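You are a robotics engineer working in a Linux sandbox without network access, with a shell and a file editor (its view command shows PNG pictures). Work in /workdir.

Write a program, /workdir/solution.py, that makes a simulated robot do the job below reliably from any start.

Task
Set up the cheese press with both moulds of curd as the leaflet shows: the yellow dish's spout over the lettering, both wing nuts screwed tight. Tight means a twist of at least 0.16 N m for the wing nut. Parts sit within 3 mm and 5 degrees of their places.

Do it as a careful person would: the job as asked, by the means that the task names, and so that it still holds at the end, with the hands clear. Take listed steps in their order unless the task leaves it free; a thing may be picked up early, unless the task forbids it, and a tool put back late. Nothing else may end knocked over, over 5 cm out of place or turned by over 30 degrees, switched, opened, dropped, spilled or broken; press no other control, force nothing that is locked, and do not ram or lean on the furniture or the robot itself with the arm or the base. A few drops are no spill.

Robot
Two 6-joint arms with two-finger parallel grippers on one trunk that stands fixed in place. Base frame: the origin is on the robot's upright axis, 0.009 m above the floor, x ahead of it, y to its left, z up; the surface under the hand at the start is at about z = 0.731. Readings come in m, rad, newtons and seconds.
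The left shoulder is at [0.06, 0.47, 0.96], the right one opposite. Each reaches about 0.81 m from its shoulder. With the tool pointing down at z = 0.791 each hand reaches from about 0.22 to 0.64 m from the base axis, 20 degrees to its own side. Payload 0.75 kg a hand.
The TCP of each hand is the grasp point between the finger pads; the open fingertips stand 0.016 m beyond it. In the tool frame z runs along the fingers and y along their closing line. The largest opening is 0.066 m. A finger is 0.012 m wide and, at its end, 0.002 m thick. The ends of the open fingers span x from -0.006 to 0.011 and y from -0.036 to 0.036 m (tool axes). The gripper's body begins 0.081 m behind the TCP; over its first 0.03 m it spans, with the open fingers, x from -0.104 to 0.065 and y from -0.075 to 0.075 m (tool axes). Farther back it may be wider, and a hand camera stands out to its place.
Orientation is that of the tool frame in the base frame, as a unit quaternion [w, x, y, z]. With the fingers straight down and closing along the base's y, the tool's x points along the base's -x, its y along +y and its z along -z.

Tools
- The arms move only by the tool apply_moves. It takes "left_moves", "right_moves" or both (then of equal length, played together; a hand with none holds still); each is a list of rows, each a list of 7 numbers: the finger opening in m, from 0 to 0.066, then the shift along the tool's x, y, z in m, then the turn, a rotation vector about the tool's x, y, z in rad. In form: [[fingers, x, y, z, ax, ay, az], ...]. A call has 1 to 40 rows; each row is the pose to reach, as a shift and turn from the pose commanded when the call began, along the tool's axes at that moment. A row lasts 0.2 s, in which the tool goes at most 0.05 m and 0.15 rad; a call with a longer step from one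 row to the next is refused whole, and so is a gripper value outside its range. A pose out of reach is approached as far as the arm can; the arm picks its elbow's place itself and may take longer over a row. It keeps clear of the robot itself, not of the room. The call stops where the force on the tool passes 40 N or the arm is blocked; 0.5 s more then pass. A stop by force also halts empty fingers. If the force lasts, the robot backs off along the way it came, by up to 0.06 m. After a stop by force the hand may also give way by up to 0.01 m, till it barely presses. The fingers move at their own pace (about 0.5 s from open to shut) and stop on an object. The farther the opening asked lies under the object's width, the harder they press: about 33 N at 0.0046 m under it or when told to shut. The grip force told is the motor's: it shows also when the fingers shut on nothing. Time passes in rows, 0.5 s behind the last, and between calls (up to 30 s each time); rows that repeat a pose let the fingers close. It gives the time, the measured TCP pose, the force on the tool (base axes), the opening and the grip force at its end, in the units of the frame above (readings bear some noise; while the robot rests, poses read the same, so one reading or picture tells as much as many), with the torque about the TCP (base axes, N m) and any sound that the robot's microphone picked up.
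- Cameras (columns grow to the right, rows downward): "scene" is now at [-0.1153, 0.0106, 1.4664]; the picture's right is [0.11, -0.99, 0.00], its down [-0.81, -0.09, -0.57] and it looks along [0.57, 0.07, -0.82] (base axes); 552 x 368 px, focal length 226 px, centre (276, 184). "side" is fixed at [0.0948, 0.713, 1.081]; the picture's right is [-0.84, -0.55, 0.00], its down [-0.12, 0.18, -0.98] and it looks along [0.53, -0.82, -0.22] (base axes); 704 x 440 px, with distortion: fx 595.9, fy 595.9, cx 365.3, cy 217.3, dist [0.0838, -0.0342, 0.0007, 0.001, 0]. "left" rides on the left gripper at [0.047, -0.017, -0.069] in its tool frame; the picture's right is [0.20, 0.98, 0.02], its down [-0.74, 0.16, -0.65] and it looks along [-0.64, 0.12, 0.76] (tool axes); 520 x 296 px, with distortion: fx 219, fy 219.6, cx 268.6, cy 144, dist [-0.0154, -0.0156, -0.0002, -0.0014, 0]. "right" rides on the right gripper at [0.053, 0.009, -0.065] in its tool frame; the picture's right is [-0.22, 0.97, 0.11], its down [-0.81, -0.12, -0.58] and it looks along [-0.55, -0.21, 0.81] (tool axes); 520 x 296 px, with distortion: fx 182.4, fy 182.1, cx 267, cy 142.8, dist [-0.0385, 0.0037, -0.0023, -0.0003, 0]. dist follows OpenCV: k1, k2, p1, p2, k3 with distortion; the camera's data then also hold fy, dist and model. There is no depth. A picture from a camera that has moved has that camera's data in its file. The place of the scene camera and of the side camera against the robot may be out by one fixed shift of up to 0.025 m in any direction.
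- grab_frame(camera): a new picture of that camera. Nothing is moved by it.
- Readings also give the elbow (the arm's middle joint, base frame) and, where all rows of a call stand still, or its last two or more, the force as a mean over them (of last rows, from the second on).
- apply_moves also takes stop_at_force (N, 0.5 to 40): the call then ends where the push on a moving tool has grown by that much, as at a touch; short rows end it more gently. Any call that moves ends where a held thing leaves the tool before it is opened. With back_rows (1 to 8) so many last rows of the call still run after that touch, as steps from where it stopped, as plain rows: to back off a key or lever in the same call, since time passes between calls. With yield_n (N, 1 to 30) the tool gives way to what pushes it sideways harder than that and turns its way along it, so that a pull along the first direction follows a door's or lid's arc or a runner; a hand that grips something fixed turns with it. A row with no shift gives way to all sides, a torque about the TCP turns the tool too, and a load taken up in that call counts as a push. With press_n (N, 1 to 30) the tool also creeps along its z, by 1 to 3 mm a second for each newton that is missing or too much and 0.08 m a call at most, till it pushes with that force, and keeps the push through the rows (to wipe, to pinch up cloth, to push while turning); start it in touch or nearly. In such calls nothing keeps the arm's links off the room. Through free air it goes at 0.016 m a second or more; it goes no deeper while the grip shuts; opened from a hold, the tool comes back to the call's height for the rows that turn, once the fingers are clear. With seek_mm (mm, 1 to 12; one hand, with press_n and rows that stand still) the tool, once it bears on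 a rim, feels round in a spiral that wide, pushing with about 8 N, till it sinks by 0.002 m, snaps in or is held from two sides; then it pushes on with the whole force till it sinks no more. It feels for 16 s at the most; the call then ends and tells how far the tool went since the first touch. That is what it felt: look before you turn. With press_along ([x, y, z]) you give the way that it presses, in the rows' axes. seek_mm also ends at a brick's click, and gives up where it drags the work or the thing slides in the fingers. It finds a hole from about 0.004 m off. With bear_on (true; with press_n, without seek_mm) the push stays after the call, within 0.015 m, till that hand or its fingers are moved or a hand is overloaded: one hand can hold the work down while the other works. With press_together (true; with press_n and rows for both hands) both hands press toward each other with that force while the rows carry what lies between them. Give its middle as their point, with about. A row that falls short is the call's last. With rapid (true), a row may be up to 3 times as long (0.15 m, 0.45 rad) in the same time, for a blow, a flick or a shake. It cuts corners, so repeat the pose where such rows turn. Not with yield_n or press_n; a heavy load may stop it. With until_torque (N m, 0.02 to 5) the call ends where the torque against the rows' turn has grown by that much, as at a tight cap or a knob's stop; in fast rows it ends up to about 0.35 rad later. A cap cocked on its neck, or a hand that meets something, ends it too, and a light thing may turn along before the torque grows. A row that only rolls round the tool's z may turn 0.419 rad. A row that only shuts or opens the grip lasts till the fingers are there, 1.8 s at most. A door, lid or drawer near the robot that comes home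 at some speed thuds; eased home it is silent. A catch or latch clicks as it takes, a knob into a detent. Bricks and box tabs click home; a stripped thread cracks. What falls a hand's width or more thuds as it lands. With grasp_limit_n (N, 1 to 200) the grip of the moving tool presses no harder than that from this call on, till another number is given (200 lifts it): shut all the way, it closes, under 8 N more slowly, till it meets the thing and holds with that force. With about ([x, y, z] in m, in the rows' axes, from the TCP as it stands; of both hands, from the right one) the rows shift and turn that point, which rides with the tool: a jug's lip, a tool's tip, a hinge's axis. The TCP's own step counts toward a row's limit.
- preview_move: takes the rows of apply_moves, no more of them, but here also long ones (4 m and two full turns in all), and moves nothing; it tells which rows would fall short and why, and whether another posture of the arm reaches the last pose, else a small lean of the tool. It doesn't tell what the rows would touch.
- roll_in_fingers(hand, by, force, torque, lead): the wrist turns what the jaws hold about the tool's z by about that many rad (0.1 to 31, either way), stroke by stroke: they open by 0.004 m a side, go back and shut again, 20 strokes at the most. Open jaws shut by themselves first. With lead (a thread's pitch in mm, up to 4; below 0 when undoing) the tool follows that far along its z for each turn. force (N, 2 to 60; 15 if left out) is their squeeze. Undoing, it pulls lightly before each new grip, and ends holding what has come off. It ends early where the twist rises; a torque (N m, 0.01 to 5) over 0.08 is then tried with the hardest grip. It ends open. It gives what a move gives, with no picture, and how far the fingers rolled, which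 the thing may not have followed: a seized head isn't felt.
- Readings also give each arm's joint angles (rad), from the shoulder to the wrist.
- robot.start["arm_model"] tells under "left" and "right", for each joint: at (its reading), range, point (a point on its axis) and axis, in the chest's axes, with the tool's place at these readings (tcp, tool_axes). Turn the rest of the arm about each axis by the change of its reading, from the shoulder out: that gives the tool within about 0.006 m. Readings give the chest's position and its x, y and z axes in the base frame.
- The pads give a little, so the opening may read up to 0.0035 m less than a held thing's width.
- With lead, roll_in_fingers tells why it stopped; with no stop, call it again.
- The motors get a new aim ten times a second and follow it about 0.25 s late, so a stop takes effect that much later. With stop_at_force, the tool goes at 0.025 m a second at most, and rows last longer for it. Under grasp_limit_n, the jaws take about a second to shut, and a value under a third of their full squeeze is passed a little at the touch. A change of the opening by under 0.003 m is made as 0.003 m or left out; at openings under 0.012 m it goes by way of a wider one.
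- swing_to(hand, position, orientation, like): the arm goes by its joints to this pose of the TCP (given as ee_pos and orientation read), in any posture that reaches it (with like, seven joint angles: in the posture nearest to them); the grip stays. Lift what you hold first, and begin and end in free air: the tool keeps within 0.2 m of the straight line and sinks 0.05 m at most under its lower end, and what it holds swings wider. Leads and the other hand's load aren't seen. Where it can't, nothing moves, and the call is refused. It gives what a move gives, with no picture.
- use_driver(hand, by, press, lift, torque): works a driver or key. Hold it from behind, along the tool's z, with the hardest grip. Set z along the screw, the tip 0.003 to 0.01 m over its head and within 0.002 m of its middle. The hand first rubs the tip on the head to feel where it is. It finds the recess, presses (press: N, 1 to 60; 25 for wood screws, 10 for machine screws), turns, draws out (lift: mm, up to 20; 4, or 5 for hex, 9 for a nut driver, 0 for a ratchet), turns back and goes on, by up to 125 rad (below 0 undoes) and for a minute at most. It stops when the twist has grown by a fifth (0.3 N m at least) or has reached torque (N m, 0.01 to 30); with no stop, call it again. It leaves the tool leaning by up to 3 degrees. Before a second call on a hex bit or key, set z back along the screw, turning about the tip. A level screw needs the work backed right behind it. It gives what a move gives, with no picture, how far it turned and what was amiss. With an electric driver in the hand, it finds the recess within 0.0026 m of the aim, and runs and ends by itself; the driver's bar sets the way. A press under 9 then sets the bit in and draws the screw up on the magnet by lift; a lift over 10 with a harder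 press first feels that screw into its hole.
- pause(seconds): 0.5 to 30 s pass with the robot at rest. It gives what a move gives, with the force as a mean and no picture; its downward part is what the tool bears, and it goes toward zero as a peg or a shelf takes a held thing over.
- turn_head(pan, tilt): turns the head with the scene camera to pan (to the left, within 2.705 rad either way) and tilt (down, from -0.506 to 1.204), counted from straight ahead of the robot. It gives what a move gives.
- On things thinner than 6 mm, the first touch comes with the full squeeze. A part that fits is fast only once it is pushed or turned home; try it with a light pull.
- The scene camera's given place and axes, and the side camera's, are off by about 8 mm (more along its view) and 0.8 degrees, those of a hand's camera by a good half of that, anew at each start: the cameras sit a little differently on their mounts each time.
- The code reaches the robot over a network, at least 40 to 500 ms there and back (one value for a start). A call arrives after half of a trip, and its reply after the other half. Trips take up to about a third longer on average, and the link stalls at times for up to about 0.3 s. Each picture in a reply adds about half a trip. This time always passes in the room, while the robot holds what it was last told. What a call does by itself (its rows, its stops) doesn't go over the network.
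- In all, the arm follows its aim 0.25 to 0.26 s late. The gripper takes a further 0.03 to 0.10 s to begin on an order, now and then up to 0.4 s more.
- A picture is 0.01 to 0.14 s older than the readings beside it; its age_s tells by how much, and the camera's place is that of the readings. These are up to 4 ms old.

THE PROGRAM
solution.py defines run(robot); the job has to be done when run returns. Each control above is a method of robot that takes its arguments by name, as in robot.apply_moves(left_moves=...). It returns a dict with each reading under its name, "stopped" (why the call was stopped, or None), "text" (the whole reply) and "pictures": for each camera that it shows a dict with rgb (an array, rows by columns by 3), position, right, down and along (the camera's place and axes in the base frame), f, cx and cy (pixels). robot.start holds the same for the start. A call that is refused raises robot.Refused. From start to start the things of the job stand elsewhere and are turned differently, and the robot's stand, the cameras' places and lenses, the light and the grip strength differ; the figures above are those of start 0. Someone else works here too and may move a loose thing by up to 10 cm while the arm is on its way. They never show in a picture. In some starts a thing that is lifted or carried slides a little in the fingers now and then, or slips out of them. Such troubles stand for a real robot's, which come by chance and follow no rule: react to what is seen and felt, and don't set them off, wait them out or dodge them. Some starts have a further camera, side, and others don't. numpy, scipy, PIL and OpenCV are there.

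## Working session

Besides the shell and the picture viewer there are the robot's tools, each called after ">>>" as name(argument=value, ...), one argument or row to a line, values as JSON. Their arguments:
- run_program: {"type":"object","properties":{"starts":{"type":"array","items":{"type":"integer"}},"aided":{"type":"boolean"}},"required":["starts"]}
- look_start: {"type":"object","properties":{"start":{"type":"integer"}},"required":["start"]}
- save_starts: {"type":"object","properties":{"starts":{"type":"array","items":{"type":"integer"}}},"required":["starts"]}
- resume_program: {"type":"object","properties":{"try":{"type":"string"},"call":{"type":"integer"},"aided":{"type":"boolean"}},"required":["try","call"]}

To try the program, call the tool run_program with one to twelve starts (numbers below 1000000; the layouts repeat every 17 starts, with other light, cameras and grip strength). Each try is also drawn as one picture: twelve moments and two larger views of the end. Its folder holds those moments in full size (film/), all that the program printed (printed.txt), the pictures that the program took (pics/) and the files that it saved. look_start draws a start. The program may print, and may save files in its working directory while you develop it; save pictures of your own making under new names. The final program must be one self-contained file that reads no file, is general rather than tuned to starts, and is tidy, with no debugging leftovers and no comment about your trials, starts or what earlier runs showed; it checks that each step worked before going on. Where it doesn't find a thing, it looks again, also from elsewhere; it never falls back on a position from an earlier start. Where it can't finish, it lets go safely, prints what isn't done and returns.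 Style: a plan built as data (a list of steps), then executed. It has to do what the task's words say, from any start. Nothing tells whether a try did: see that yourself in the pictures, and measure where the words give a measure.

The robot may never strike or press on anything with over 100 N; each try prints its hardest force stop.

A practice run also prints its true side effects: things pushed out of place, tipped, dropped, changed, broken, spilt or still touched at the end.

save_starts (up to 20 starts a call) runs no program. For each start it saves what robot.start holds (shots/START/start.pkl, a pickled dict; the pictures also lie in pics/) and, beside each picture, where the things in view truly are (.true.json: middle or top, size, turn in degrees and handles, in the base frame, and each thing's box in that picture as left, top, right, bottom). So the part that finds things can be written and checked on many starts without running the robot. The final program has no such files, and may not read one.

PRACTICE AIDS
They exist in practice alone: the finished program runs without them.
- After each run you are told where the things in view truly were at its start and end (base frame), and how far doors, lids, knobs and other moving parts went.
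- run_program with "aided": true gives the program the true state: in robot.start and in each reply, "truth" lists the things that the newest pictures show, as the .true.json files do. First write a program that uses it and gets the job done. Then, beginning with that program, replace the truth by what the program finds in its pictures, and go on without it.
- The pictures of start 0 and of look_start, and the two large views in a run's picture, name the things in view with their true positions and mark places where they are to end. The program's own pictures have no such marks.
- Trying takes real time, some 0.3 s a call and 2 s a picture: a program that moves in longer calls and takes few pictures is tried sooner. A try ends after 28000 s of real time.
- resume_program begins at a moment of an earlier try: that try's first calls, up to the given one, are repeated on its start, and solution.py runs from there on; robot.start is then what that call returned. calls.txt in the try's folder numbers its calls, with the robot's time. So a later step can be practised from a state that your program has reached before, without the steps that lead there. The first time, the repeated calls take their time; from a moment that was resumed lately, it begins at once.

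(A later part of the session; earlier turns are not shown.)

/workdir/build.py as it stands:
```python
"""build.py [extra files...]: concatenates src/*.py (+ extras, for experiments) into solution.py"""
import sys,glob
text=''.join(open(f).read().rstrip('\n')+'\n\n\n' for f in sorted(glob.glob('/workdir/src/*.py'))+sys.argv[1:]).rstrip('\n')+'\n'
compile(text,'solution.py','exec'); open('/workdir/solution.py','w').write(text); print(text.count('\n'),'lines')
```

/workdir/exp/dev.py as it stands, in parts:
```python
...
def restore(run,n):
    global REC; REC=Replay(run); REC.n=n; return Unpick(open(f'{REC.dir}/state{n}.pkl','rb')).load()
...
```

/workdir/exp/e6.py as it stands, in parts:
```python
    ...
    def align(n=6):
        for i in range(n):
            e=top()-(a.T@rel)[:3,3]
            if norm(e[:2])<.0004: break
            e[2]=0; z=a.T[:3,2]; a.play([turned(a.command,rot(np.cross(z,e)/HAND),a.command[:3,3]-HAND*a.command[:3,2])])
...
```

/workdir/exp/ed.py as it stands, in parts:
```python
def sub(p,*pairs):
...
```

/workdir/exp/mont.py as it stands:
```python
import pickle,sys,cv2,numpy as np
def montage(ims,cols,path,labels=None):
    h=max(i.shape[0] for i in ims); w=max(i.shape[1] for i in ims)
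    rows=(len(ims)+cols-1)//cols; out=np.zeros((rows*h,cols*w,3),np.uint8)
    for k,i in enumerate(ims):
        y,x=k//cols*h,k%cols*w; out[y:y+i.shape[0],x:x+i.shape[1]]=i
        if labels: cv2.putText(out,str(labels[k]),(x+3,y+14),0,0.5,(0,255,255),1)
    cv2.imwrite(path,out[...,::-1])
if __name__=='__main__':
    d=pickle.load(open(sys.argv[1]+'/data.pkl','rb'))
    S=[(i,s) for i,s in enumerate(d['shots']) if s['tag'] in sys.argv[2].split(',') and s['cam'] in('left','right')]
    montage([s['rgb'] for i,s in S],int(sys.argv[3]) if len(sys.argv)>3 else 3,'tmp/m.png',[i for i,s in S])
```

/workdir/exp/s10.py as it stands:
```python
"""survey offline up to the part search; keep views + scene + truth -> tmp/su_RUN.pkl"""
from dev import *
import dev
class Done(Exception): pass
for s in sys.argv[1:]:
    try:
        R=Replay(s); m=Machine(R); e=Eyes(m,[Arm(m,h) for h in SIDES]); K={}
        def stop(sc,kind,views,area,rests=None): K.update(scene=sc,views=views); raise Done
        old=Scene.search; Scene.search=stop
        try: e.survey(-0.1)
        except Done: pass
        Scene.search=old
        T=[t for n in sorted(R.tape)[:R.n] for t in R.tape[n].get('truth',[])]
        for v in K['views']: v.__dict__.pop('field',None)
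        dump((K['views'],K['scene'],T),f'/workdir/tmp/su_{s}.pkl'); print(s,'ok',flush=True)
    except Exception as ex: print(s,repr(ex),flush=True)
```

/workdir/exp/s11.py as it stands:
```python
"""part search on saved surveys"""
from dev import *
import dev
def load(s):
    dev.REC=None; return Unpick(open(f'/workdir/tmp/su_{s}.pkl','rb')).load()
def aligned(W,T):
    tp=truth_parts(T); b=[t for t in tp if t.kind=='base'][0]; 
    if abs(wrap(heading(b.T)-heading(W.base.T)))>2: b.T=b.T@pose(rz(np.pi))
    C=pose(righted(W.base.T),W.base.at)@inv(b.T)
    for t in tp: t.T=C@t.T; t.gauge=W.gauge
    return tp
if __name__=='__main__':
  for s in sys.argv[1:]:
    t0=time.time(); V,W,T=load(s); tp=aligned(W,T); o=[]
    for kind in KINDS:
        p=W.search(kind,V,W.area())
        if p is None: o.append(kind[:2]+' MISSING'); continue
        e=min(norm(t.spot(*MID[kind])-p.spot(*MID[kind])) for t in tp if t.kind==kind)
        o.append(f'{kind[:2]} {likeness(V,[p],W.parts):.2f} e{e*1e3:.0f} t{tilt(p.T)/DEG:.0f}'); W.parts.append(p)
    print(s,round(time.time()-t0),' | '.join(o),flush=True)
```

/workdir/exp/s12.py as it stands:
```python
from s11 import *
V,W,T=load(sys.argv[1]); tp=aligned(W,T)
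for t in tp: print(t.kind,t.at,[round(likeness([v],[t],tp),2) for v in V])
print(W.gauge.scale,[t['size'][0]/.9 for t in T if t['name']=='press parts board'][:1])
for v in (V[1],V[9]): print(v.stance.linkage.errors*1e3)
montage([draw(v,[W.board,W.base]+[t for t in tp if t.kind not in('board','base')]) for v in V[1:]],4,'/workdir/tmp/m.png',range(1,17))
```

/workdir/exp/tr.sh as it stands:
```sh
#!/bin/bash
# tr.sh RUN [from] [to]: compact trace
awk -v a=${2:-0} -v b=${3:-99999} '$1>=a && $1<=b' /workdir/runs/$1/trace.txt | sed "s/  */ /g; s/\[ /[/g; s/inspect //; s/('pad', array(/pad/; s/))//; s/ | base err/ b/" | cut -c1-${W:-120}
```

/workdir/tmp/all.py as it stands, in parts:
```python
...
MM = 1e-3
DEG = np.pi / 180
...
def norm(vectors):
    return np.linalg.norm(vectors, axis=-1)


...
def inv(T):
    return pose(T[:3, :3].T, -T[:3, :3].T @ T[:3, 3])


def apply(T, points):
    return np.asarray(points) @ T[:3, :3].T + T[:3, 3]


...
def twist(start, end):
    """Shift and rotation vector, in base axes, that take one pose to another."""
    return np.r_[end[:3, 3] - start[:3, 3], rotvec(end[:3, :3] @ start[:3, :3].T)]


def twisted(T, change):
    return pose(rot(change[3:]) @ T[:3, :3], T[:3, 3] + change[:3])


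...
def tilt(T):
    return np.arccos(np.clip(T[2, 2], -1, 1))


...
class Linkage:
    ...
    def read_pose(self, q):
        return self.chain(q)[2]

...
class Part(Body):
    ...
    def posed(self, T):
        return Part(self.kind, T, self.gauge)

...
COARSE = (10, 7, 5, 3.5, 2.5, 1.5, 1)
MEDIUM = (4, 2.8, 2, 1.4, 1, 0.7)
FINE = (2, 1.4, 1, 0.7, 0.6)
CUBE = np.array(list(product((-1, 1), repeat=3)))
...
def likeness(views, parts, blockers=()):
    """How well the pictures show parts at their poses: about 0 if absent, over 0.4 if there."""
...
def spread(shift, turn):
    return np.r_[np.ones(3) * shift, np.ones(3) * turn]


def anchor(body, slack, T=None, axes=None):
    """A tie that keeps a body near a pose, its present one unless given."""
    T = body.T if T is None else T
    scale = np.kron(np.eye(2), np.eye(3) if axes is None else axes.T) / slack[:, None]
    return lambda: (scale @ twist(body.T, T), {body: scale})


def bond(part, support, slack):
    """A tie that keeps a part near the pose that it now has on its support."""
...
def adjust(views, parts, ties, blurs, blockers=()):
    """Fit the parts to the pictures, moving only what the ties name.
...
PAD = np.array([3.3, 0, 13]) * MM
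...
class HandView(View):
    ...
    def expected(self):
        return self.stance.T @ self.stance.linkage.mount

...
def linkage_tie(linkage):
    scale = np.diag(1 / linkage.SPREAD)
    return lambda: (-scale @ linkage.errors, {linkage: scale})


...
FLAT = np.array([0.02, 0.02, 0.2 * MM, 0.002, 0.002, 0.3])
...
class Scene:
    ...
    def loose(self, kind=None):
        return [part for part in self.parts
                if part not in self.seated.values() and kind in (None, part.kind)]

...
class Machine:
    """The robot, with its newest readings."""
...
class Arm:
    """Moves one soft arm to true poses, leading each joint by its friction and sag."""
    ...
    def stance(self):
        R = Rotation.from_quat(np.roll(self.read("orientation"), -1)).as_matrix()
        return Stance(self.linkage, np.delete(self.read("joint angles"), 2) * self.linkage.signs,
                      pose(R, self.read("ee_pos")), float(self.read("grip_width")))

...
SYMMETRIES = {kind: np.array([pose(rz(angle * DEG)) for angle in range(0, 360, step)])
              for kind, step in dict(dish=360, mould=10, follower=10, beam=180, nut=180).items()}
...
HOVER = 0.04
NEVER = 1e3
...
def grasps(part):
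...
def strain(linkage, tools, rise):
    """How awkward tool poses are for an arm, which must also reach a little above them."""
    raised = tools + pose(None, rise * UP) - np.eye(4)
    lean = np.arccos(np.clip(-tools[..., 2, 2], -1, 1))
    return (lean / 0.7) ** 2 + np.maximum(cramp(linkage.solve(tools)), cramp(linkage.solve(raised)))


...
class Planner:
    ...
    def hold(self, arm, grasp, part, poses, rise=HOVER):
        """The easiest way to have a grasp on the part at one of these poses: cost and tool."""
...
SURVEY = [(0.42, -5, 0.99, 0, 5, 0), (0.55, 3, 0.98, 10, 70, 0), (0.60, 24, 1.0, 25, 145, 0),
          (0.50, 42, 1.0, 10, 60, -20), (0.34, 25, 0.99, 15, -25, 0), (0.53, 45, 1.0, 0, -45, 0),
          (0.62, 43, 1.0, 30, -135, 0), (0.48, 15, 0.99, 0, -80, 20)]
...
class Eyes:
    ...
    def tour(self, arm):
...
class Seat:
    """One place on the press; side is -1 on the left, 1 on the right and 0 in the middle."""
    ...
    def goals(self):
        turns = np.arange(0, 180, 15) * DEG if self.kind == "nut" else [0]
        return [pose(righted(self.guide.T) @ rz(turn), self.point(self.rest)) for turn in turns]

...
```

```bash
cd /workdir/exp && python - <<'EOF'
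from ed import sub
sub('00','''    SPREAD = np.r_[0.03, 0.03, 0.03, 0.06, 0.05, 0.06, [0.004] * 3, [0.005] * 2,''','''    SPREAD = np.r_[0.02, 0.008, 0.012, 0.05, 0.03, 0.05, [0.002] * 3, [0.004] * 2,''')
sub('30','''    def calibrate(self, overview, views, rough):
''','''    def align(self, views):
        """Find one arm's errors roughly, trying several guesses at those of its wrist."""
        linkage, found = views[0].stance.linkage, []
        for guess in np.r_[np.zeros((1, 3)), CUBE]:
            board, base = things = [thing.posed(thing.T) for thing in (self.board, self.base)]
            linkage.errors = np.pad(guess, (3, linkage.size - 6)) * linkage.SPREAD
            for view in views:
                view.T = view.expected()
            ties = [anchor(board, np.array([3 * MM, 3 * MM, 3 * MM, 1e-4, 1e-4, 0.005])),
                    bond(base, board, FLAT / 5), linkage_tie(linkage), *(view.tie for view in views)]
            adjust(views, things, ties, (16, 12, *COARSE), [base])
            scores = [likeness([view], things, [base]) for view in views]
            found.append((sum(scores), linkage.errors))
            if min(scores) > 0.65:
                break
        _, linkage.errors = max(found, key=lambda entry: entry[0])
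        for view in views:
            view.T = view.expected()

    def calibrate(self, overview, views, blurs):
''',('''        if rough:
            held = [anchor(thing, spread(0.003, 0.005)) for thing in things]
            adjust(views, things, ties + held, (16, 12, 10, 8, 6, 5, 4), self.parts)
        adjust([overview, *views], things, ties, MEDIUM if rough else FINE, self.parts)
'''),'''        adjust([overview, *views], things, ties, blurs, self.parts)
''')
sub('50','''        views = [view for arm in self.arms for view in self.tour(arm)]
        scene.calibrate(overview, views, rough=True)
''','''        views = []
        for arm in self.arms:
            views += self.tour(arm)
            scene.align(views[-len(SURVEY):])
        scene.calibrate(overview, views, COARSE)
''','rough=False','FINE')
EOF
cat ed.py
cat > s14.py <<'EOF'
"""robustness of align under other arm errors and a shifted head camera"""
from s11 import *
np.set_printoptions(precision=0); rng=np.random.default_rng(int(os.environ.get('SEED',0)))
for s in sys.argv[1:]:
  for trial in range(4):
    V,W,T=load(s); t0=time.time(); o=''
    if trial:
        C=twisted(np.eye(4),np.r_[rng.normal(0,.008,3),0,0,rng.normal(0,.01)])
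        for b in (V[0],W.board,W.base): b.T=C@b.T
    for k,vs in enumerate((V[1:9],V[9:])):
        L=vs[0].stance.linkage
        if trial:
            e=rng.uniform(-1,1,6)*[.03,.01,.015,.1,.06,.08]
            for v in vs:
                st=v.stance; q=st.q+E[k][:6]-e; st.reading=L.read_pose(q)@inv(L.read_pose(st.q))@st.reading; st.q=q
        W.align(vs)
    t1=time.time(); W.calibrate(V[0],V[1:],COARSE)
    if not trial: E=[V[1].stance.linkage.errors,V[9].stance.linkage.errors]; P=[v.expected() for v in V[1:]]; o=str(E[1][:11]*1e3)
    print(s,trial,'%.0f+%.0fs'%(t1-t0,time.time()-t1),'min %.2f head %.2f'%(min(likeness([v],[W.board,W.base],[W.base]) for v in V),likeness(V[:1],[W.board,W.base],[W.base])),'scale %.3f'%W.gauge.scale,'dev %.1f'%max(norm(twist(v.expected(),p)[:3])*1e3 for v,p in zip(V[1:],P)),o,flush=True)
EOF
(python s14.py 026_start18 026_start19 026_start23 026_start26 > /tmp/a.txt &
python s14.py 014_start3 014_start7 014_start8 018_start0 > /tmp/b.txt; wait); cat /tmp/a.txt /tmp/b.txt
```

```text
def sub(p,*pairs):
    import glob
    p=glob.glob('/workdir/src/'+p+'*')[0] if p[0].isdigit() else p
    s=open(p).read()
    for a,b in zip(pairs[::2],pairs[1::2]):
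        if isinstance(a,tuple): i=s.index(a[0]); a=s[i:s.index(a[1],i) if a[1] else None]
        assert a in s,(p,a); s=s.replace(a,b)
    open(p,'w').write(s)
026_start18 0 3+0s min 0.72 head 0.78 scale 0.985 dev 0.0 [-28.  -2. -13. 109. -22.  66.  -0.  -3.   1.   2.   1.]
026_start18 1 1+0s min 0.73 head 0.78 scale 0.985 dev 1.8 
026_start18 2 1+1s min 0.72 head 0.78 scale 0.986 dev 1.3 
026_start18 3 1+0s min 0.73 head 0.78 scale 0.985 dev 2.0 
026_start19 0 3+1s min 0.51 head 0.72 scale 0.948 dev 0.0 [ 12.   2. -12. -18. -33.  26.   0.   1.   1.   2.   6.]
026_start19 1 3+0s min 0.51 head 0.71 scale 0.948 dev 1.0 
026_start19 2 3+0s min 0.51 head 0.72 scale 0.948 dev 0.8 
026_start19 3 3+0s min 0.51 head 0.71 scale 0.948 dev 0.9 
026_start23 0 4+0s min 0.46 head 0.77 scale 0.943 dev 0.0 [-11.   1.  -7.  64. -12.   1.   0.  -0.   0.   2.   4.]
026_start23 1 3+0s min 0.50 head 0.77 scale 0.944 dev 1.2 
026_start23 2 3+1s min 0.42 head 0.77 scale 0.943 dev 1.9 
026_start23 3 3+0s min 0.38 head 0.77 scale 0.943 dev 1.0 
026_start26 0 4+1s min 0.61 head 0.76 scale 0.972 dev 0.0 [  7.   3.  -2. -23.  14.  37.   0.  -0.   0.  -1.   1.]
026_start26 1 4+1s min 0.61 head 0.76 scale 0.972 dev 1.1 
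026_start26 2 4+1s min 0.61 head 0.76 scale 0.973 dev 1.3 
026_start26 3 4+1s min 0.61 head 0.76 scale 0.972 dev 0.7 
014_start3 0 4+0s min 0.61 head 0.75 scale 0.947 dev 0.0 [ -0.   0.   2. -11.  18. -56.   0.   0.  -0.  -0.   1.]
014_start3 1 4+0s min 0.61 head 0.75 scale 0.947 dev 0.7 
014_start3 2 4+1s min 0.61 head 0.74 scale 0.947 dev 0.5 
014_start3 3 4+1s min 0.61 head 0.75 scale 0.947 dev 0.6 
014_start7 0 3+0s min 0.53 head 0.77 scale 0.958 dev 0.0 [ -9.  -3.  -3.  69. -10.  64.  -0.  -1.  -0.   2.   2.]
014_start7 1 4+0s min 0.53 head 0.77 scale 0.958 dev 0.6 
014_start7 2 3+1s min 0.53 head 0.77 scale 0.959 dev 0.5 
014_start7 3 3+0s min 0.53 head 0.77 scale 0.958 dev 1.4 
014_start8 0 4+0s min 0.62 head 0.76 scale 0.996 dev 0.0 [ 20.   2.  -9. -42.  16.  47.  -0.   1.   0.  -1.   5.]
014_start8 1 4+1s min 0.61 head 0.76 scale 0.996 dev 1.3 
014_start8 2 4+0s min 0.61 head 0.76 scale 0.996 dev 1.5 
014_start8 3 4+0s min 0.62 head 0.76 scale 0.996 dev 0.6 
018_start0 0 1+0s min 0.73 head 0.76 scale 0.966 dev 0.0 [-28.  -0.   0.  42.  55.  11.   0.  -2.   1.   2.   2.]
018_start0 1 1+1s min 0.73 head 0.75 scale 0.966 dev 1.3 
018_start0 2 1+0s min 0.73 head 0.76 scale 0.966 dev 1.2 
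018_start0 3 1+1s min 0.73 head 0.76 scale 0.966 dev 1.1 
```

```bash
cd /workdir/exp && python - <<'EOF'
from ed import sub
sub('30','''            scores = [likeness([view], things, [base]) for view in views]
            found.append((sum(scores), linkage.errors))
            if min(scores) > 0.65:
                break
''','''            found.append((sum(likeness([view], things, [base]) for view in views), linkage.errors))
''')
EOF
A="026_start18 026_start19 026_start23 026_start26 018_start0 018_start9 018_start10 018_start13"; B="014_start3 014_start6 014_start7 014_start8 014_start11 014_start12 014_start14"
((python s10.py $A >/dev/null; python s11.py $A) & (python s10.py $B >/dev/null; python s11.py $B); wait); python s12.py 026_start19
```

```text
014_start3 37 di 0.75 e4 t0 | be 0.84 e2 t2 | mo 0.70 e4 t0 | mo 0.68 e3 t1 | fo 0.84 e2 t0 | fo 0.76 e4 t1 | nu 0.50 e3 t3 | nu 0.48 e3 t1
026_start18 38 di 0.74 e1 t1 | be 0.88 e0 t0 | mo 0.73 e1 t1 | mo 0.73 e1 t0 | fo 0.75 e1 t18 | fo 0.67 e2 t20 | nu 0.62 e1 t1 | nu 0.45 e1 t4
014_start6 36 di 0.75 e2 t0 | be 0.83 e1 t1 | mo 0.75 e2 t1 | mo 0.73 e1 t0 | fo 0.80 e1 t0 | fo 0.74 e2 t0 | nu 0.59 e1 t2 | nu 0.59 e2 t0
026_start19 35 di 0.76 e3 t1 | be 0.79 e2 t3 | mo 0.68 e2 t0 | mo MISSING | fo 0.85 e2 t0 | fo 0.75 e2 t0 | nu 0.52 e1 t1 | nu 0.39 e3 t3
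014_start7 35 di 0.73 e3 t0 | be 0.89 e0 t1 | mo 0.72 e1 t1 | mo 0.69 e2 t1 | fo 0.86 e1 t0 | fo 0.74 e2 t1 | nu 0.61 e1 t1 | nu 0.54 e1 t0
026_start23 36 di 0.74 e2 t1 | be 0.84 e1 t2 | mo 0.71 e2 t1 | mo 0.68 e2 t0 | fo 0.80 e1 t1 | fo 0.74 e2 t1 | nu 0.60 e1 t2 | nu 0.56 e2 t4
014_start8 36 di 0.75 e0 t1 | be 0.86 e1 t0 | mo 0.67 e1 t0 | mo 0.70 e0 t1 | fo 0.75 e0 t1 | fo 0.73 e0 t0 | nu 0.58 e1 t1 | nu 0.56 e1 t1
026_start26 39 di 0.75 e1 t7 | be 0.80 e1 t2 | mo 0.73 e1 t1 | mo 0.69 e1 t0 | fo 0.80 e2 t1 | fo 0.77 e2 t1 | nu 0.47 e2 t2 | nu 0.43 e3 t4
014_start11 36 di 0.75 e2 t1 | be 0.85 e1 t1 | mo 0.67 e2 t1 | mo 0.72 e2 t2 | fo 0.78 e1 t1 | fo 0.67 e2 t1 | nu 0.53 e1 t1 | nu 0.51 e2 t2
018_start0 36 di 0.75 e2 t6 | be 0.85 e2 t0 | mo 0.70 e2 t0 | mo 0.68 e3 t1 | fo 0.82 e1 t0 | fo 0.73 e3 t1 | nu 0.60 e2 t0 | nu 0.53 e1 t1
014_start12 38 di 0.75 e2 t0 | be 0.85 e1 t1 | mo 0.71 e2 t1 | mo 0.69 e2 t0 | fo 0.82 e1 t0 | fo 0.81 e1 t0 | nu 0.62 e1 t0 | nu 0.45 e1 t1
018_start9 38 di 0.76 e2 t6 | be 0.78 e2 t2 | mo 0.73 e1 t1 | mo 0.65 e1 t1 | fo 0.83 e3 t0 | fo 0.81 e2 t1 | nu 0.50 e2 t1 | nu 0.48 e4 t1
014_start14 37 di 0.76 e2 t1 | be 0.86 e0 t1 | mo 0.73 e2 t0 | mo 0.72 e2 t2 | fo 0.78 e1 t1 | fo 0.74 e1 t1 | nu 0.55 e1 t2 | nu 0.48 e2 t9
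018_start10 37 di 0.76 e3 t0 | be 0.84 e2 t1 | mo 0.69 e3 t23 | mo 0.69 e1 t1 | fo 0.79 e3 t0 | fo 0.71 e4 t1 | nu 0.59 e2 t3 | nu 0.51 e3 t0
018_start13 37 di 0.76 e2 t6 | be 0.89 e1 t1 | mo 0.72 e2 t1 | mo 0.70 e1 t0 | fo 0.79 e3 t0 | fo 0.78 e3 t0 | nu 0.57 e1 t1 | nu 0.52 e3 t6
dish [0.54 0.17 0.75] [0.58, 0.68, 0.0, 0.68, 0.74, 0.69, 0.67, 0.7, 0.65, 0.0, 0.59, 0.0, 0.61, 0.78, 0.72, 0.7, 0.0]
mould [0.69 0.07 0.75] [0.64, 0.33, 0.58, 0.65, 0.63, 0.44, 0.66, 0.71, 0.0, 0.21, 0.44, 0.64, 0.26, 0.0, 0.7, 0.68, 0.0]
follower [ 0.42 -0.02  0.75] [0.5, 0.0, 0.0, 0.66, 0.63, 0.3, 0.59, 0.68, 0.0, 0.0, 0.0, 0.68, 0.65, 0.0, 0.72, 0.49, 0.0]
mould [ 0.35 -0.54  0.74] [0.2, 0.0, 0.0, 0.0, 0.0, 0.0, 0.0, 0.0, 0.0, 0.0, 0.0, 0.0, 0.0, 0.11, 0.0, 0.0, 0.0]
follower [ 0.41 -0.43  0.75] [0.68, 0.0, 0.0, 0.0, 0.7, 0.0, 0.0, 0.0, 0.0, 0.0, 0.0, 0.0, 0.0, 0.77, 0.75, 0.76, 0.0]
beam [ 0.67 -0.17  0.75] [0.72, 0.0, 0.65, 0.78, 0.72, 0.83, 0.7, 0.68, 0.0, 0.81, 0.65, 0.79, 0.71, 0.83, 0.76, 0.78, 0.75]
nut [ 0.51 -0.43  0.75] [0.19, 0.0, 0.0, 0.0, 0.48, 0.0, 0.0, 0.0, 0.0, 0.55, 0.0, 0.0, 0.0, 0.38, 0.43, 0.45, 0.37]
nut [ 0.59 -0.61  0.75] [0.08, 0.0, 0.0, 0.32, 0.19, 0.0, 0.0, 0.0, 0.0, 0.26, 0.0, 0.0, 0.0, 0.0, 0.18, 0.3, 0.34]
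base [ 0.5  -0.21  0.75] [0.71, 0.0, 0.0, 0.0, 0.77, 0.78, 0.82, 0.83, 0.0, 0.89, 0.72, 0.76, 0.81, 0.83, 0.81, 0.83, 0.79]
board [ 0.54 -0.21  0.75] [0.89, 0.71, 0.85, 0.83, 0.88, 0.83, 0.88, 0.86, 0.83, 0.95, 0.84, 0.87, 0.87, 0.92, 0.88, 0.91, 0.92]
0.9476747096084035 [0.9477777777777777]
[-21.21  -1.87   6.31  81.55 -27.92 -17.52   0.1   -1.    -0.34   1.48  -3.42  -0.1    0.01   0.04   0.03  -5.9   -0.25]
[ 11.77   1.98 -12.3  -17.96 -32.92  25.61  -0.1    1.14   0.75   1.84   6.13   0.11  -0.19  -0.04  -7.84  -2.33   0.37]
```

View /workdir/tmp/m.png

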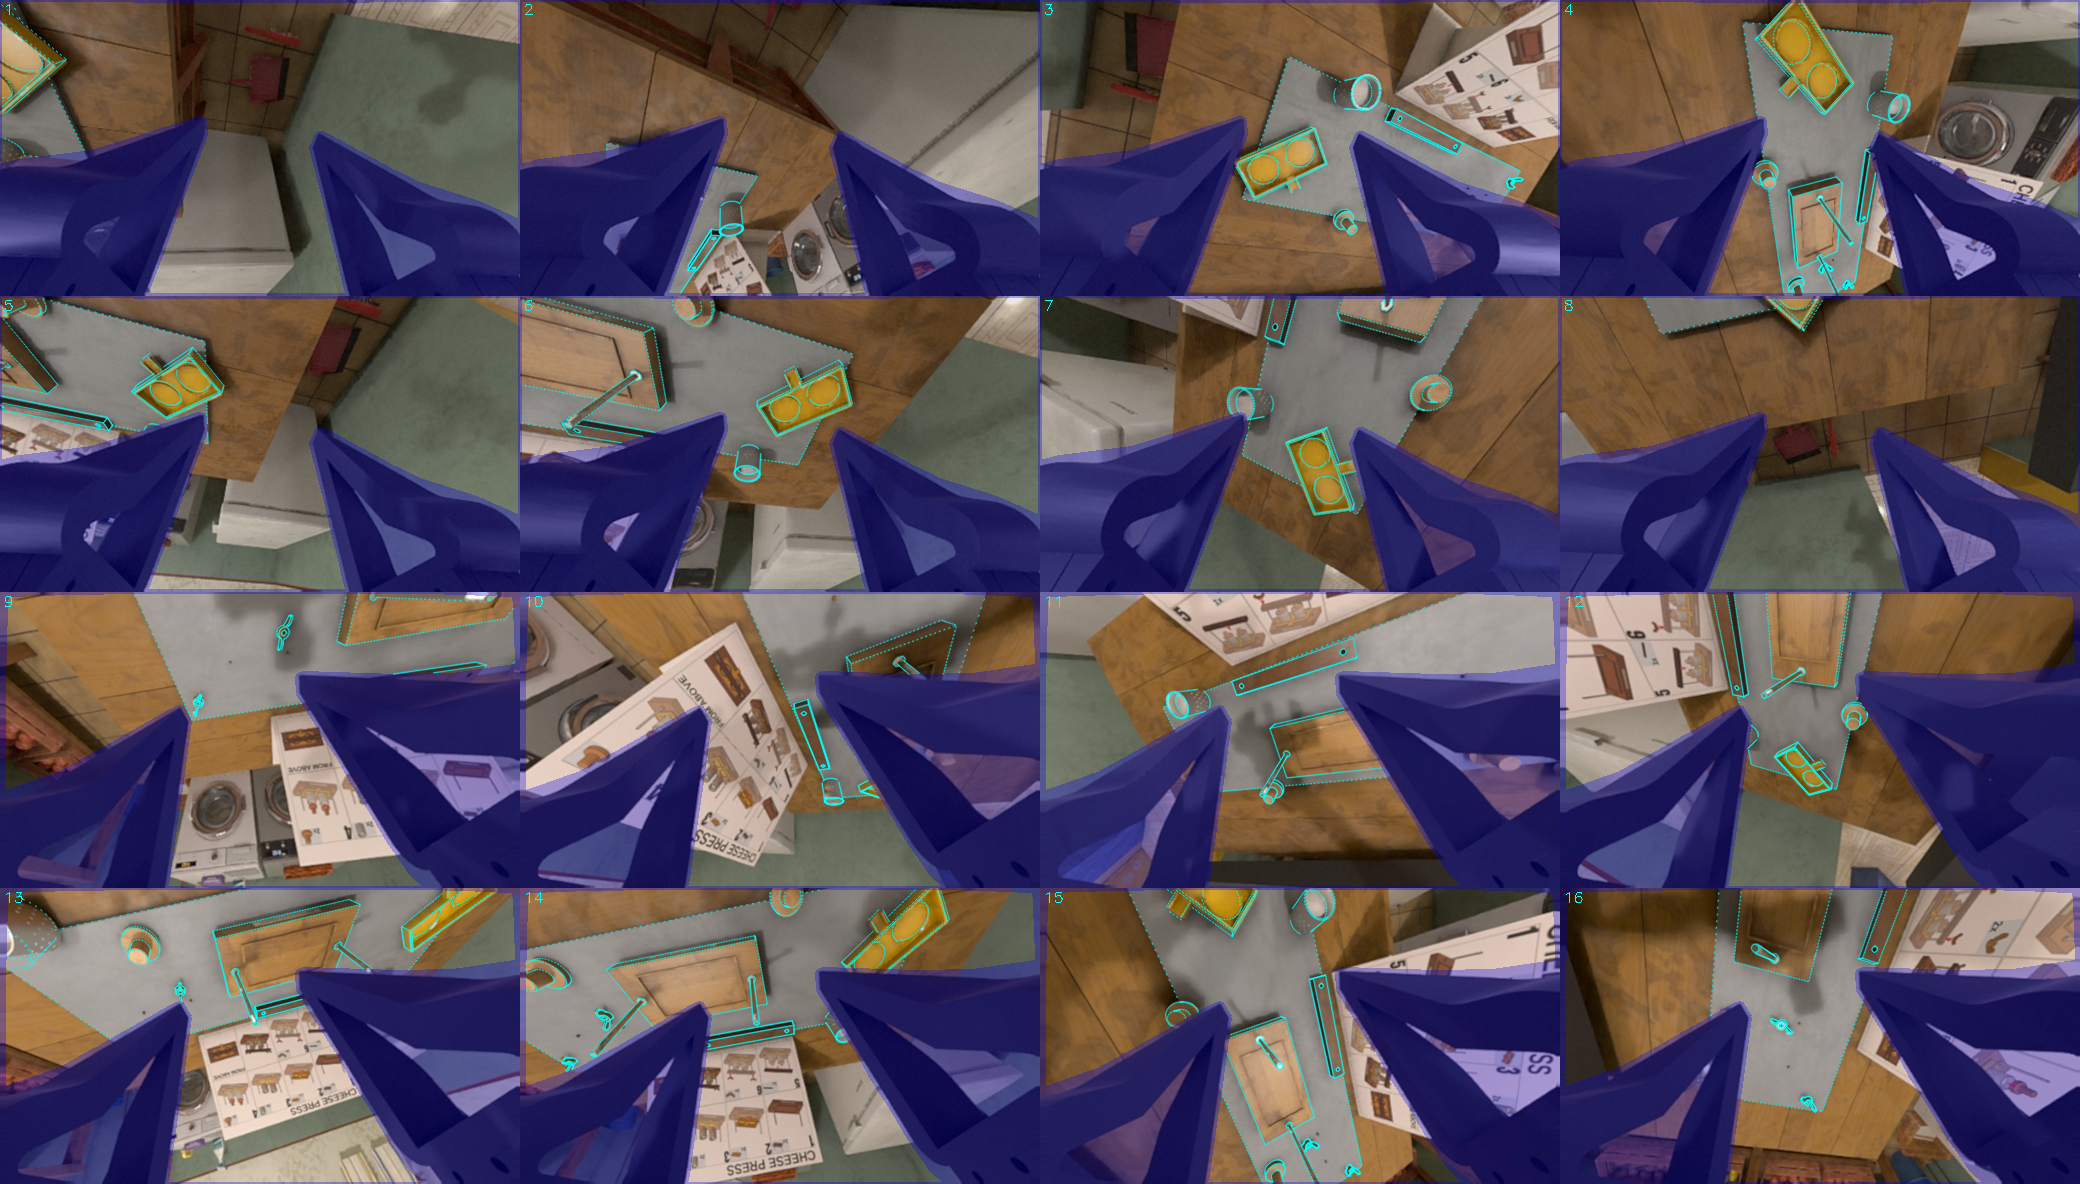

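```bash
cd /workdir/exp && ls ../runs/026_start19/state*; W=160 ./tr.sh 026_start19 | grep -E "####|SETBACK|transfer|SEARCH" | head -20
cat > p6.py <<'EOF'
from dev import *
J=restore(sys.argv[1],int(sys.argv[2])); H=J.hands; S=H.scene; P=H.planner; kind=sys.argv[3]; side=int(sys.argv[4])
print('leaflet',S.leaflet.at,'base',S.base.at)
for part in S.loose(kind):
    seat=Seat(S,kind,side); print(part.at,tilt(part.T)/DEG)
    for arm in H.arms:
        for g in grasps(part):
            tools=(part.T@SYMMETRIES[kind]@g.T); st=strain(arm.linkage,tools,HOVER)
            a,b=P.hold(arm,g,part,[part.T])[0],P.hold(arm,g,part,seat.goals(),seat.rise)[0]
            if min(st.min(),b)<NEVER: print(arm.side,apply(g.T,PAD)*1e3,'lean %.0f'%(np.arcsin(g.T[2,0])/DEG),'strain %.1f pick %.1f place %.1f'%(st.min(),a,b))
EOF
python p6.py 026_start19 $(ls ../runs/026_start19/state* | sed 's/.*state//; s/.pkl//' | sort -n | sed -n 2p) mould -1
```

```text
../runs/026_start19/state139.pkl
../runs/026_start19/state140.pkl
../runs/026_start19/state144.pkl
../runs/026_start19/state56.pkl
0 #### find the press and its parts clock 0.0 cpu 0 real 0
56 #### put the dish on the base, spout over the lettering clock 69.0 cpu 42 real 124
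96 SEARCH mould [(array([353.5, -540.5, 745. ]), 21, 0.64)] [([0.69, 0.063, 0.78], 107.0, 0), ([0.333, -0.543, 0.776], -87.0, 22)]
96 == transfer dish left pad [0. 38.4 13.2] lean 15 cant 0 cost 6.8 [340. 40. 736.5]
110 == transfer dish right pad [0. 38.4 13.2] lean 8 cant 0 cost 1.1 
139 #### stand the left mould in the dish clock 320.2 cpu 68 real 342
140 SETBACK Setback('no arm can get at the mould') ['fit:1764', 'transfer:1312']
140 #### stand the left mould in the dish clock 320.2 cpu 68 real 343
144 SETBACK Setback('no arm can get at the mould') ['fit:1764', 'transfer:1312']
144 #### stand the left mould in the dish clock 340.2 cpu 69 real 353
144 SETBACK Setback('no arm can get at the mould') ['fit:1764', 'transfer:1312']
144 #### stand the left mould in the dish clock 340.2 cpu 70 real 354
144 SETBACK Setback('no arm can get at the mould') ['fit:1764', 'transfer:1312']
144 #### stand the left mould in the dish clock 340.2 cpu 70 real 354
144 SETBACK Setback('no arm can get at the mould') ['fit:1764', 'transfer:1312']
144 #### stand the left mould in the dish clock 340.2 cpu 71 real 355
144 SETBACK Setback('no arm can get at the mould') ['fit:1764', 'transfer:1312']
144 #### end cpu 72 real 356
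leaflet [ 0.78 -0.27  0.87] base [ 0.5  -0.21  0.75]
[0.7  0.07 0.75] 0.024190050771602554
right [ 0.    0.   50.15] lean -68 strain 1002.8 pick 1000.0 place 2.8
right [ 0.    0.   50.15] lean -60 strain 1002.2 pick 1000.0 place 2.2
right [ 0.    0.   50.15] lean -53 strain 1001.7 pick 1000.0 place 1.7
right [ 0.    0.   50.15] lean -45 strain 1001.3 pick 1000.0 place 1.3
right [ 0.    0.   50.15] lean -38 strain 1000.9 pick 1000.0 place 0.9
right [ 0.    0.   50.15] lean -30 strain 1000.6 pick 1000.0 place 0.6
right [ 0.    0.   50.15] lean -23 strain 1000.3 pick 1000.0 place 0.3
right [ 0.    0.   50.15] lean -15 strain 1000.1 pick 1000.0 place 0.1
right [ 0.    0.   50.15] lean -8 strain 1000.0 pick 1000.0 place 0.0
right [ 0.    0.   50.15] lean -0 strain 1000.0 pick 1000.0 place 0.0
right [ 0.    0.   50.15] lean 7 strain 1000.0 pick 1000.0 place 0.0
right [ 0.    0.   50.15] lean 15 strain 1000.1 pick 1000.0 place 0.1
right [ 0.    0.   50.15] lean 22 strain 1000.3 pick 1000.0 place 0.3
right [ 0.    0.   50.15] lean 30 strain 1000.6 pick 1000.0 place 0.6
right [ 0.    0.   50.15] lean 37 strain 1000.9 pick 1000.0 place 0.9
right [ 0.    0.   50.15] lean 45 strain 1001.3 pick 1000.0 place 1.3
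right [ 0.    0.   50.15] lean 52 strain 1001.7 pick 1000.0 place 1.7
right [ 0.    0.   50.15] lean 60 strain 1002.2 pick 1000.0 place 2.2
[ 0.35 -0.54  0.74] 20.790811744337798
right [ 0.    0.   50.15] lean -68 strain 5.1 pick 1000.0 place 2.8
right [ 0.    0.   50.15] lean -60 strain 5.0 pick 1000.0 place 2.2
right [ 0.    0.   50.15] lean -53 strain 5.4 pick 1000.0 place 1.7
right [ 0.    0.   50.15] lean -45 strain 1000.4 pick 1000.0 place 1.3
right [ 0.    0.   50.15] lean -38 strain 1000.2 pick 1000.0 place 0.9
right [ 0.    0.   50.15] lean -30 strain 1000.1 pick 1000.0 place 0.6
right [ 0.    0.   50.15] lean -23 strain 2.0 pick 2.0 place 0.3
right [ 0.    0.   50.15] lean -15 strain 0.7 pick 0.7 place 0.1
right [ 0.    0.   50.15] lean -8 strain 1.7 pick 1.7 place 0.0
right [ 0.    0.   50.15] lean -0 strain 1000.3 pick 1000.0 place 0.0
right [ 0.    0.   50.15] lean 7 strain 1.4 pick 1.4 place 0.0
right [ 0.    0.   50.15] lean 15 strain 0.1 pick 0.1 place 0.1
right [ 0.    0.   50.15] lean 22 strain 0.0 pick 0.0 place 0.3
right [ 0.    0.   50.15] lean 30 strain 0.1 pick 0.1 place 0.6
right [ 0.    0.   50.15] lean 37 strain 0.2 pick 0.2 place 0.9
right [ 0.    0.   50.15] lean 45 strain 0.4 pick 0.4 place 1.3
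right [ 0.    0.   50.15] lean 52 strain 0.6 pick 0.6 place 1.7
right [ 0.    0.   50.15] lean 60 strain 1.0 pick 1.0 place 2.2
```

```bash
cd /workdir && python - <<'EOF'
import pickle,glob
s=pickle.load(open(glob.glob('shots/*/start.pkl')[0],'rb'))
for h in ('left','right'): print([(j['range']) for j in s['arm_model'][h]['joints']] if 'joints' in s['arm_model'][h] else s['arm_model'][h])
EOF
cat > exp/e30.py <<'EOF'
def run(robot):
    m=Machine(robot); arm=Arm(m,'right'); L=arm.linkage
    def prev(q):
        T=L.read_pose(np.array(q)); r=robot.preview_move(right_moves=[[0.066,*twist(np.eye(4),inv(arm.command)@T).tolist()]])
        print(q,r['text'][:170].replace('\n',' '))
    for q1 in (1.18,1.21,1.23,1.25,1.28): prev([0,q1,0.7,0,0.6,0])
    for q2 in (0.4,0.33,0.27,0.22): prev([0,0.9,q2,0,0.9,0])
    for q4 in (0.2,0.1,0.02): prev([0,0.9,0.9,0,q4,0])
EOF
python build.py exp/e30.py
```

```text
{'at': [0.69935, 0.08762, 0.0, 1.44025, 0.00122, 1.62944, 0.69551], 'range': [[-3.05433, 3.05433], [-1.81514, 1.22173], [0.0, 0.0], [0.03491, 3.10669], [-3.05433, 3.05433], [-1.8326, 2.19911], [-3.05433, 3.05433]], 'point': [[0.06, 0.47, -0.048], [0.06, 0.47, 0.0], [0.06, 0.47, 0.0], [0.1255, 0.4149, 0.2936], [0.2784, 0.2863, 0.3022], [0.3549, 0.222, 0.3065], [0.3535, 0.2229, 0.2018]], 'axis': [[0.0, 0.0, -1.0], [0.6437, 0.7652, 0.0], [0.0, 0.0, 0.0], [0.6437, 0.7652, 0.0], [-0.7645, 0.6432, -0.0429], [0.6438, 0.7652, -0.0012], [0.0128, -0.0092, 0.9999]], 'slides': [False, False, False, False, False, False, False], 'tcp': [0.3524, 0.2238, 0.1068], 'tool_axes': [[-0.9999, 0.0031, 0.012], [0.0033, 1.0, 0.0092], [-0.012, 0.0092, -0.9999]]}
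{'at': [1.07931, 0.43529, 0.0, 1.00182, 0.00157, 1.71967, 1.0739], 'range': [[-3.05433, 3.05433], [-1.81514, 1.22173], [0.0, 0.0], [0.03491, 3.10669], [-3.05433, 3.05433], [-1.8326, 2.19911], [-3.05433, 3.05433]], 'point': [[0.06, -0.47, -0.0481], [0.06, -0.47, 0.0], [0.06, -0.47, 0.0], [0.1452, -0.3109, 0.2469], [0.2387, -0.1361, 0.2736], [0.2855, -0.0487, 0.2869], [0.2846, -0.0501, 0.1821]], 'axis': [[0.0, 0.0, 1.0], [-0.8816, 0.472, 0.0], [0.0, 0.0, 0.0], [-0.8816, 0.472, 0.0], [0.4678, 0.8738, 0.1332], [-0.8817, 0.4718, 0.0016], [-0.0086, -0.0127, -0.9999]], 'slides': [False, False, False, False, False, False, False], 'tcp': [0.2839, -0.0513, 0.0872], 'tool_axes': [[-1.0, -0.0048, 0.0079], [-0.0049, 0.9999, -0.0127], [-0.0078, -0.0127, -0.9999]]}
2141 lines
```

>>> run_program(
  starts=[0],
  aided=true,
)

```text
start 0: the program ran to its end; ended at 2 s after 12 calls; force stops 0; side effects: none; picture: runs/027_start0/film.png
truly, at the start (base frame, m): whey dish middle [0.437, 0.109, 0.752], turned -144.0 degrees; filled curd mould middle [0.558, -0.497, 0.776], turned -4.0 degrees; wooden follower middle [0.721, 0.275, 0.767], turned 86.0 degrees; filled curd mould middle [0.621, 0.184, 0.776], turned 15.0 degrees; wooden follower middle [0.47, -0.366, 0.767], turned -145.0 degrees; press beam middle [0.696, -0.257, 0.752], turned 104.0 degrees; wing nut middle [0.58, -0.372, 0.754], turned 117.0 degrees; wing nut middle [0.632, -0.436, 0.754], turned -148.0 degrees; cheese press base middle [0.559, -0.155, 0.827], turned -90.0 degrees; press parts board middle [0.598, -0.156, 0.741], turned -90.0 degrees
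truly, at the end (base frame, m): whey dish middle [0.437, 0.109, 0.752], turned -144.0 degrees; filled curd mould middle [0.558, -0.497, 0.776], turned -4.0 degrees; wooden follower middle [0.721, 0.275, 0.767], turned 86.0 degrees; filled curd mould middle [0.621, 0.184, 0.776], turned 15.0 degrees; wooden follower middle [0.47, -0.366, 0.767], turned -145.0 degrees; press beam middle [0.696, -0.257, 0.752], turned 104.0 degrees; wing nut middle [0.58, -0.372, 0.754], turned 117.0 degrees; wing nut middle [0.632, -0.436, 0.754], turned -148.0 degrees; cheese press base middle [0.559, -0.155, 0.827], turned -90.0 degrees; press parts board middle [0.598, -0.156, 0.741], turned -90.0 degrees
[0, 1.18, 0.7, 0, 0.6, 0] every row is in reach
[0, 1.21, 0.7, 0, 0.6, 0] every row is in reach
[0, 1.23, 0.7, 0, 0.6, 0] right hand would fall short: row 1 (row 1: joint 2 at its end (1 is at the shoulder); short by 0.004 m and 0.0 rad; another posture of the arm reaches the last pose)
[0, 1.25, 0.7, 0, 0.6, 0] right hand would fall short: row 1 (row 1: joint 2 at its end (1 is at the shoulder); short by 0.008 m and 0.017 rad; no clear posture reaches the last pose from here; it
[0, 1.28, 0.7, 0, 0.6, 0] right hand would fall short: row 1 (row 1: joint 2 at its end (1 is at the shoulder); short by 0.014 m and 0.017 rad; no clear posture reaches the last pose from here; it
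[0, 0.9, 0.4, 0, 0.9, 0] every row is in reach
[0, 0.9, 0.33, 0, 0.9, 0] every row is in reach
[0, 0.9, 0.27, 0, 0.9, 0] every row is in reach
[0, 0.9, 0.22, 0, 0.9, 0] every row is in reach
[0, 0.9, 0.9, 0, 0.2, 0] every row is in reach
[0, 0.9, 0.9, 0, 0.1, 0] every row is in reach
[0, 0.9, 0.9, 0, 0.02, 0] every row is in reach
```

```bash
cd /workdir && for s in 23 26; do W=170 exp/tr.sh 026_start$s 0 100 | head -14; done; grep -h -B6 -A1 "left the tool\|leaves the tool" runs/026_start23/log.txt runs/026_start26/log.txt | cut -c1-250
```

```text
0 #### find the press and its parts clock 0.0 cpu 0 real 0
56 lettering 0.55
56 #### put the dish on the base, spout over the lettering clock 67.8 cpu 42 real 114
57 == transfer dish left pad [0. 38.1 13.1] lean 7 cant 0 cost 8.0 [340. -0. 740.1]
60 locate dish 0.82 err [-0.2 5.5 -0. ] tilt 0.8/0 w 16.0 
62 locate dish 0.84 err [-0.5 6. -0.5] tilt 1.2/0 w 16.0 
67 SETBACK Stopped('the left arm was stopped: stopped in row 7 (left hand): the held thing left the tool; the commanded pose is now the measured one') ['fit:1765', 'pick:
68 LOST dish [457.5 304.8 788.6]
70 #### put the dish on the base, spout over the lettering clock 118.9 cpu 45 real 152
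78 SEARCH dish [(array([457.9, 304.6, 772.7]), 179, 0.82)] [([0.446, 0.292, 0.763], -65.0, 0)]
78 SETBACK Setback('no arm can get at the dish') ['fit:1764', 'transfer:1312']
78 #### put the dish on the base, spout over the lettering clock 145.3 cpu 50 real 177
80 SETBACK Setback('no arm can get at the dish') ['fit:1764', 'transfer:1312']
80 #### put the dish on the base, spout over the lettering clock 153.3 cpu 50 real 183
0 #### find the press and its parts clock 0.0 cpu 0 real 0
56 lettering 0.43
56 #### put the dish on the base, spout over the lettering clock 75.2 cpu 46 real 128
57 == transfer dish left pad [29.2 -39.5 13.6] lean 33 cant 5 cost 6.8 
60 locate dish 0.88 err [-0. 0.3 -0.4] tilt 6.7/7 w 16.3 
62 locate dish 0.83 err [-0.5 0.2 -0.5] tilt 6.9/7 w 16.3 
66 locate dish 0.74 err [-0.4 -2.5 -1. ] tilt 6.6/5 w 3.4 pad[27.3, -42.2, 16. ]
67 SETBACK Stopped('the left arm was stopped: stopped in row 4 (left hand): the held thing left the tool; the commanded pose is now the measured one') ['fit:1767', 'inser
68 LOST dish [355.8 169.8 879.1]
70 #### put the dish on the base, spout over the lettering clock 129.9 cpu 47 real 170
80 SEARCH dish [(array([330.3, 164.1, 762.7]), 175, 0.83)] [([0.322, 0.175, 0.752], -135.0, 5)]
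80 SETBACK Setback('no arm can get at the dish') ['fit:1764', 'transfer:1312']
80 #### put the dish on the base, spout over the lettering clock 163.6 cpu 52 real 198
82 SETBACK Setback('no arm can get at the dish') ['fit:1764', 'transfer:1312']
59 apply_moves left {'left_moves': 17} 105.1 None [0.4932, 0.32, 0.8231] [-9.6, 2.3, 2.9] [0.1, 0.25, -0.12] 0.016 0.1 []
61 apply_moves left {'left_moves': 4} 106.9 None [0.4938, 0.3196, 0.8019] [-8.6, 2.7, 2.1] [0.08, 0.16, -0.04] 0.016 0.0 []
63 apply_moves left {'left_moves': 4} 108.7 None [0.4929, 0.3218, 0.7789] [1.6, 0.5, 1.7] [-0.02, 0.28, -0.03] 0.016 0.0 []
64 apply_moves left {'left_moves': 2} 109.8 None [0.4923, 0.3211, 0.7787] [-10.0, 1.4, 1.9] [0.07, -0.27, 0.01] 0.016 0.0 []
65 apply_moves left {'left_moves': 2} 110.9 None [0.4939, 0.3213, 0.7797] [-2.0, 0.8, -1.9] [0.02, 0.21, -0.11] 0.016 0.1 []
66 apply_moves left {'left_moves': 2} 111.9 None [0.4937, 0.3214, 0.7798] [-8.3, 2.2, -0.8] [0.09, -0.38, 0.0] 0.0032 32.9 []
67 apply_moves left {'left_moves': 7} 114.2 stopped in row 7 (left hand): the held thing left the tool; the commanded pose is now the measured one [0.4919, 0.3212, 0.8154] [-1.5, 0.3, -0.5] [-0.06, -0.2, 0.07] 0.0 25.3 ['stopped in row 7 (left hand):
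68 apply_moves left {'left_moves': 2} 115.3 None [0.493, 0.3205, 0.8173] [-2.5, 0.9, -4.3] [-0.02, -0.25, 0.08] 0.0 25.7 []
--
58 apply_moves right {'right_moves': 2} 107.3 None [0.3509, -0.6036, 1.0293] [7.8, -3.1, 2.4] [-0.02, 0.18, 0.01] 0.066 0.0 []
59 apply_moves left {'left_moves': 31} 114.4 None [0.3133, 0.1787, 0.8073] [1.2, -0.4, 3.2] [0.04, 0.2, -0.16] 0.0163 0.1 []
61 apply_moves left {'left_moves': 4} 116.5 None [0.3109, 0.1798, 0.7879] [1.2, -1.2, 4.1] [-0.01, 0.22, -0.2] 0.0163 0.0 []
63 apply_moves left {'left_moves': 4} 118.6 None [0.3106, 0.1811, 0.7659] [1.3, -1.3, 3.9] [0.0, 0.26, -0.21] 0.0163 0.1 []
64 apply_moves left {'left_moves': 2} 119.8 None [0.3102, 0.1812, 0.7658] [-0.4, 0.7, 0.4] [0.01, -0.28, 0.13] 0.0034 32.8 []
65 apply_moves left {'left_moves': 7} 122.1 None [0.3049, 0.1841, 0.8] [3.4, -2.5, -9.0] [-0.09, 0.13, 0.04] 0.0034 33.5 []
67 apply_moves left {'left_moves': 26} 125.3 stopped in row 4 (left hand): the held thing left the tool; the commanded pose is now the measured one [0.309, 0.1774, 0.9048] [-2.7, 1.1, -0.3] [-0.07, -0.27, 0.18] 0.0 23.8 ['stopped in row 4 (left hand)
68 apply_moves left {'left_moves': 2} 126.5 None [0.309, 0.1765, 0.9053] [-0.5, -0.4, -4.0] [0.03, -0.24, 0.11] 0.0 23.8 []
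```

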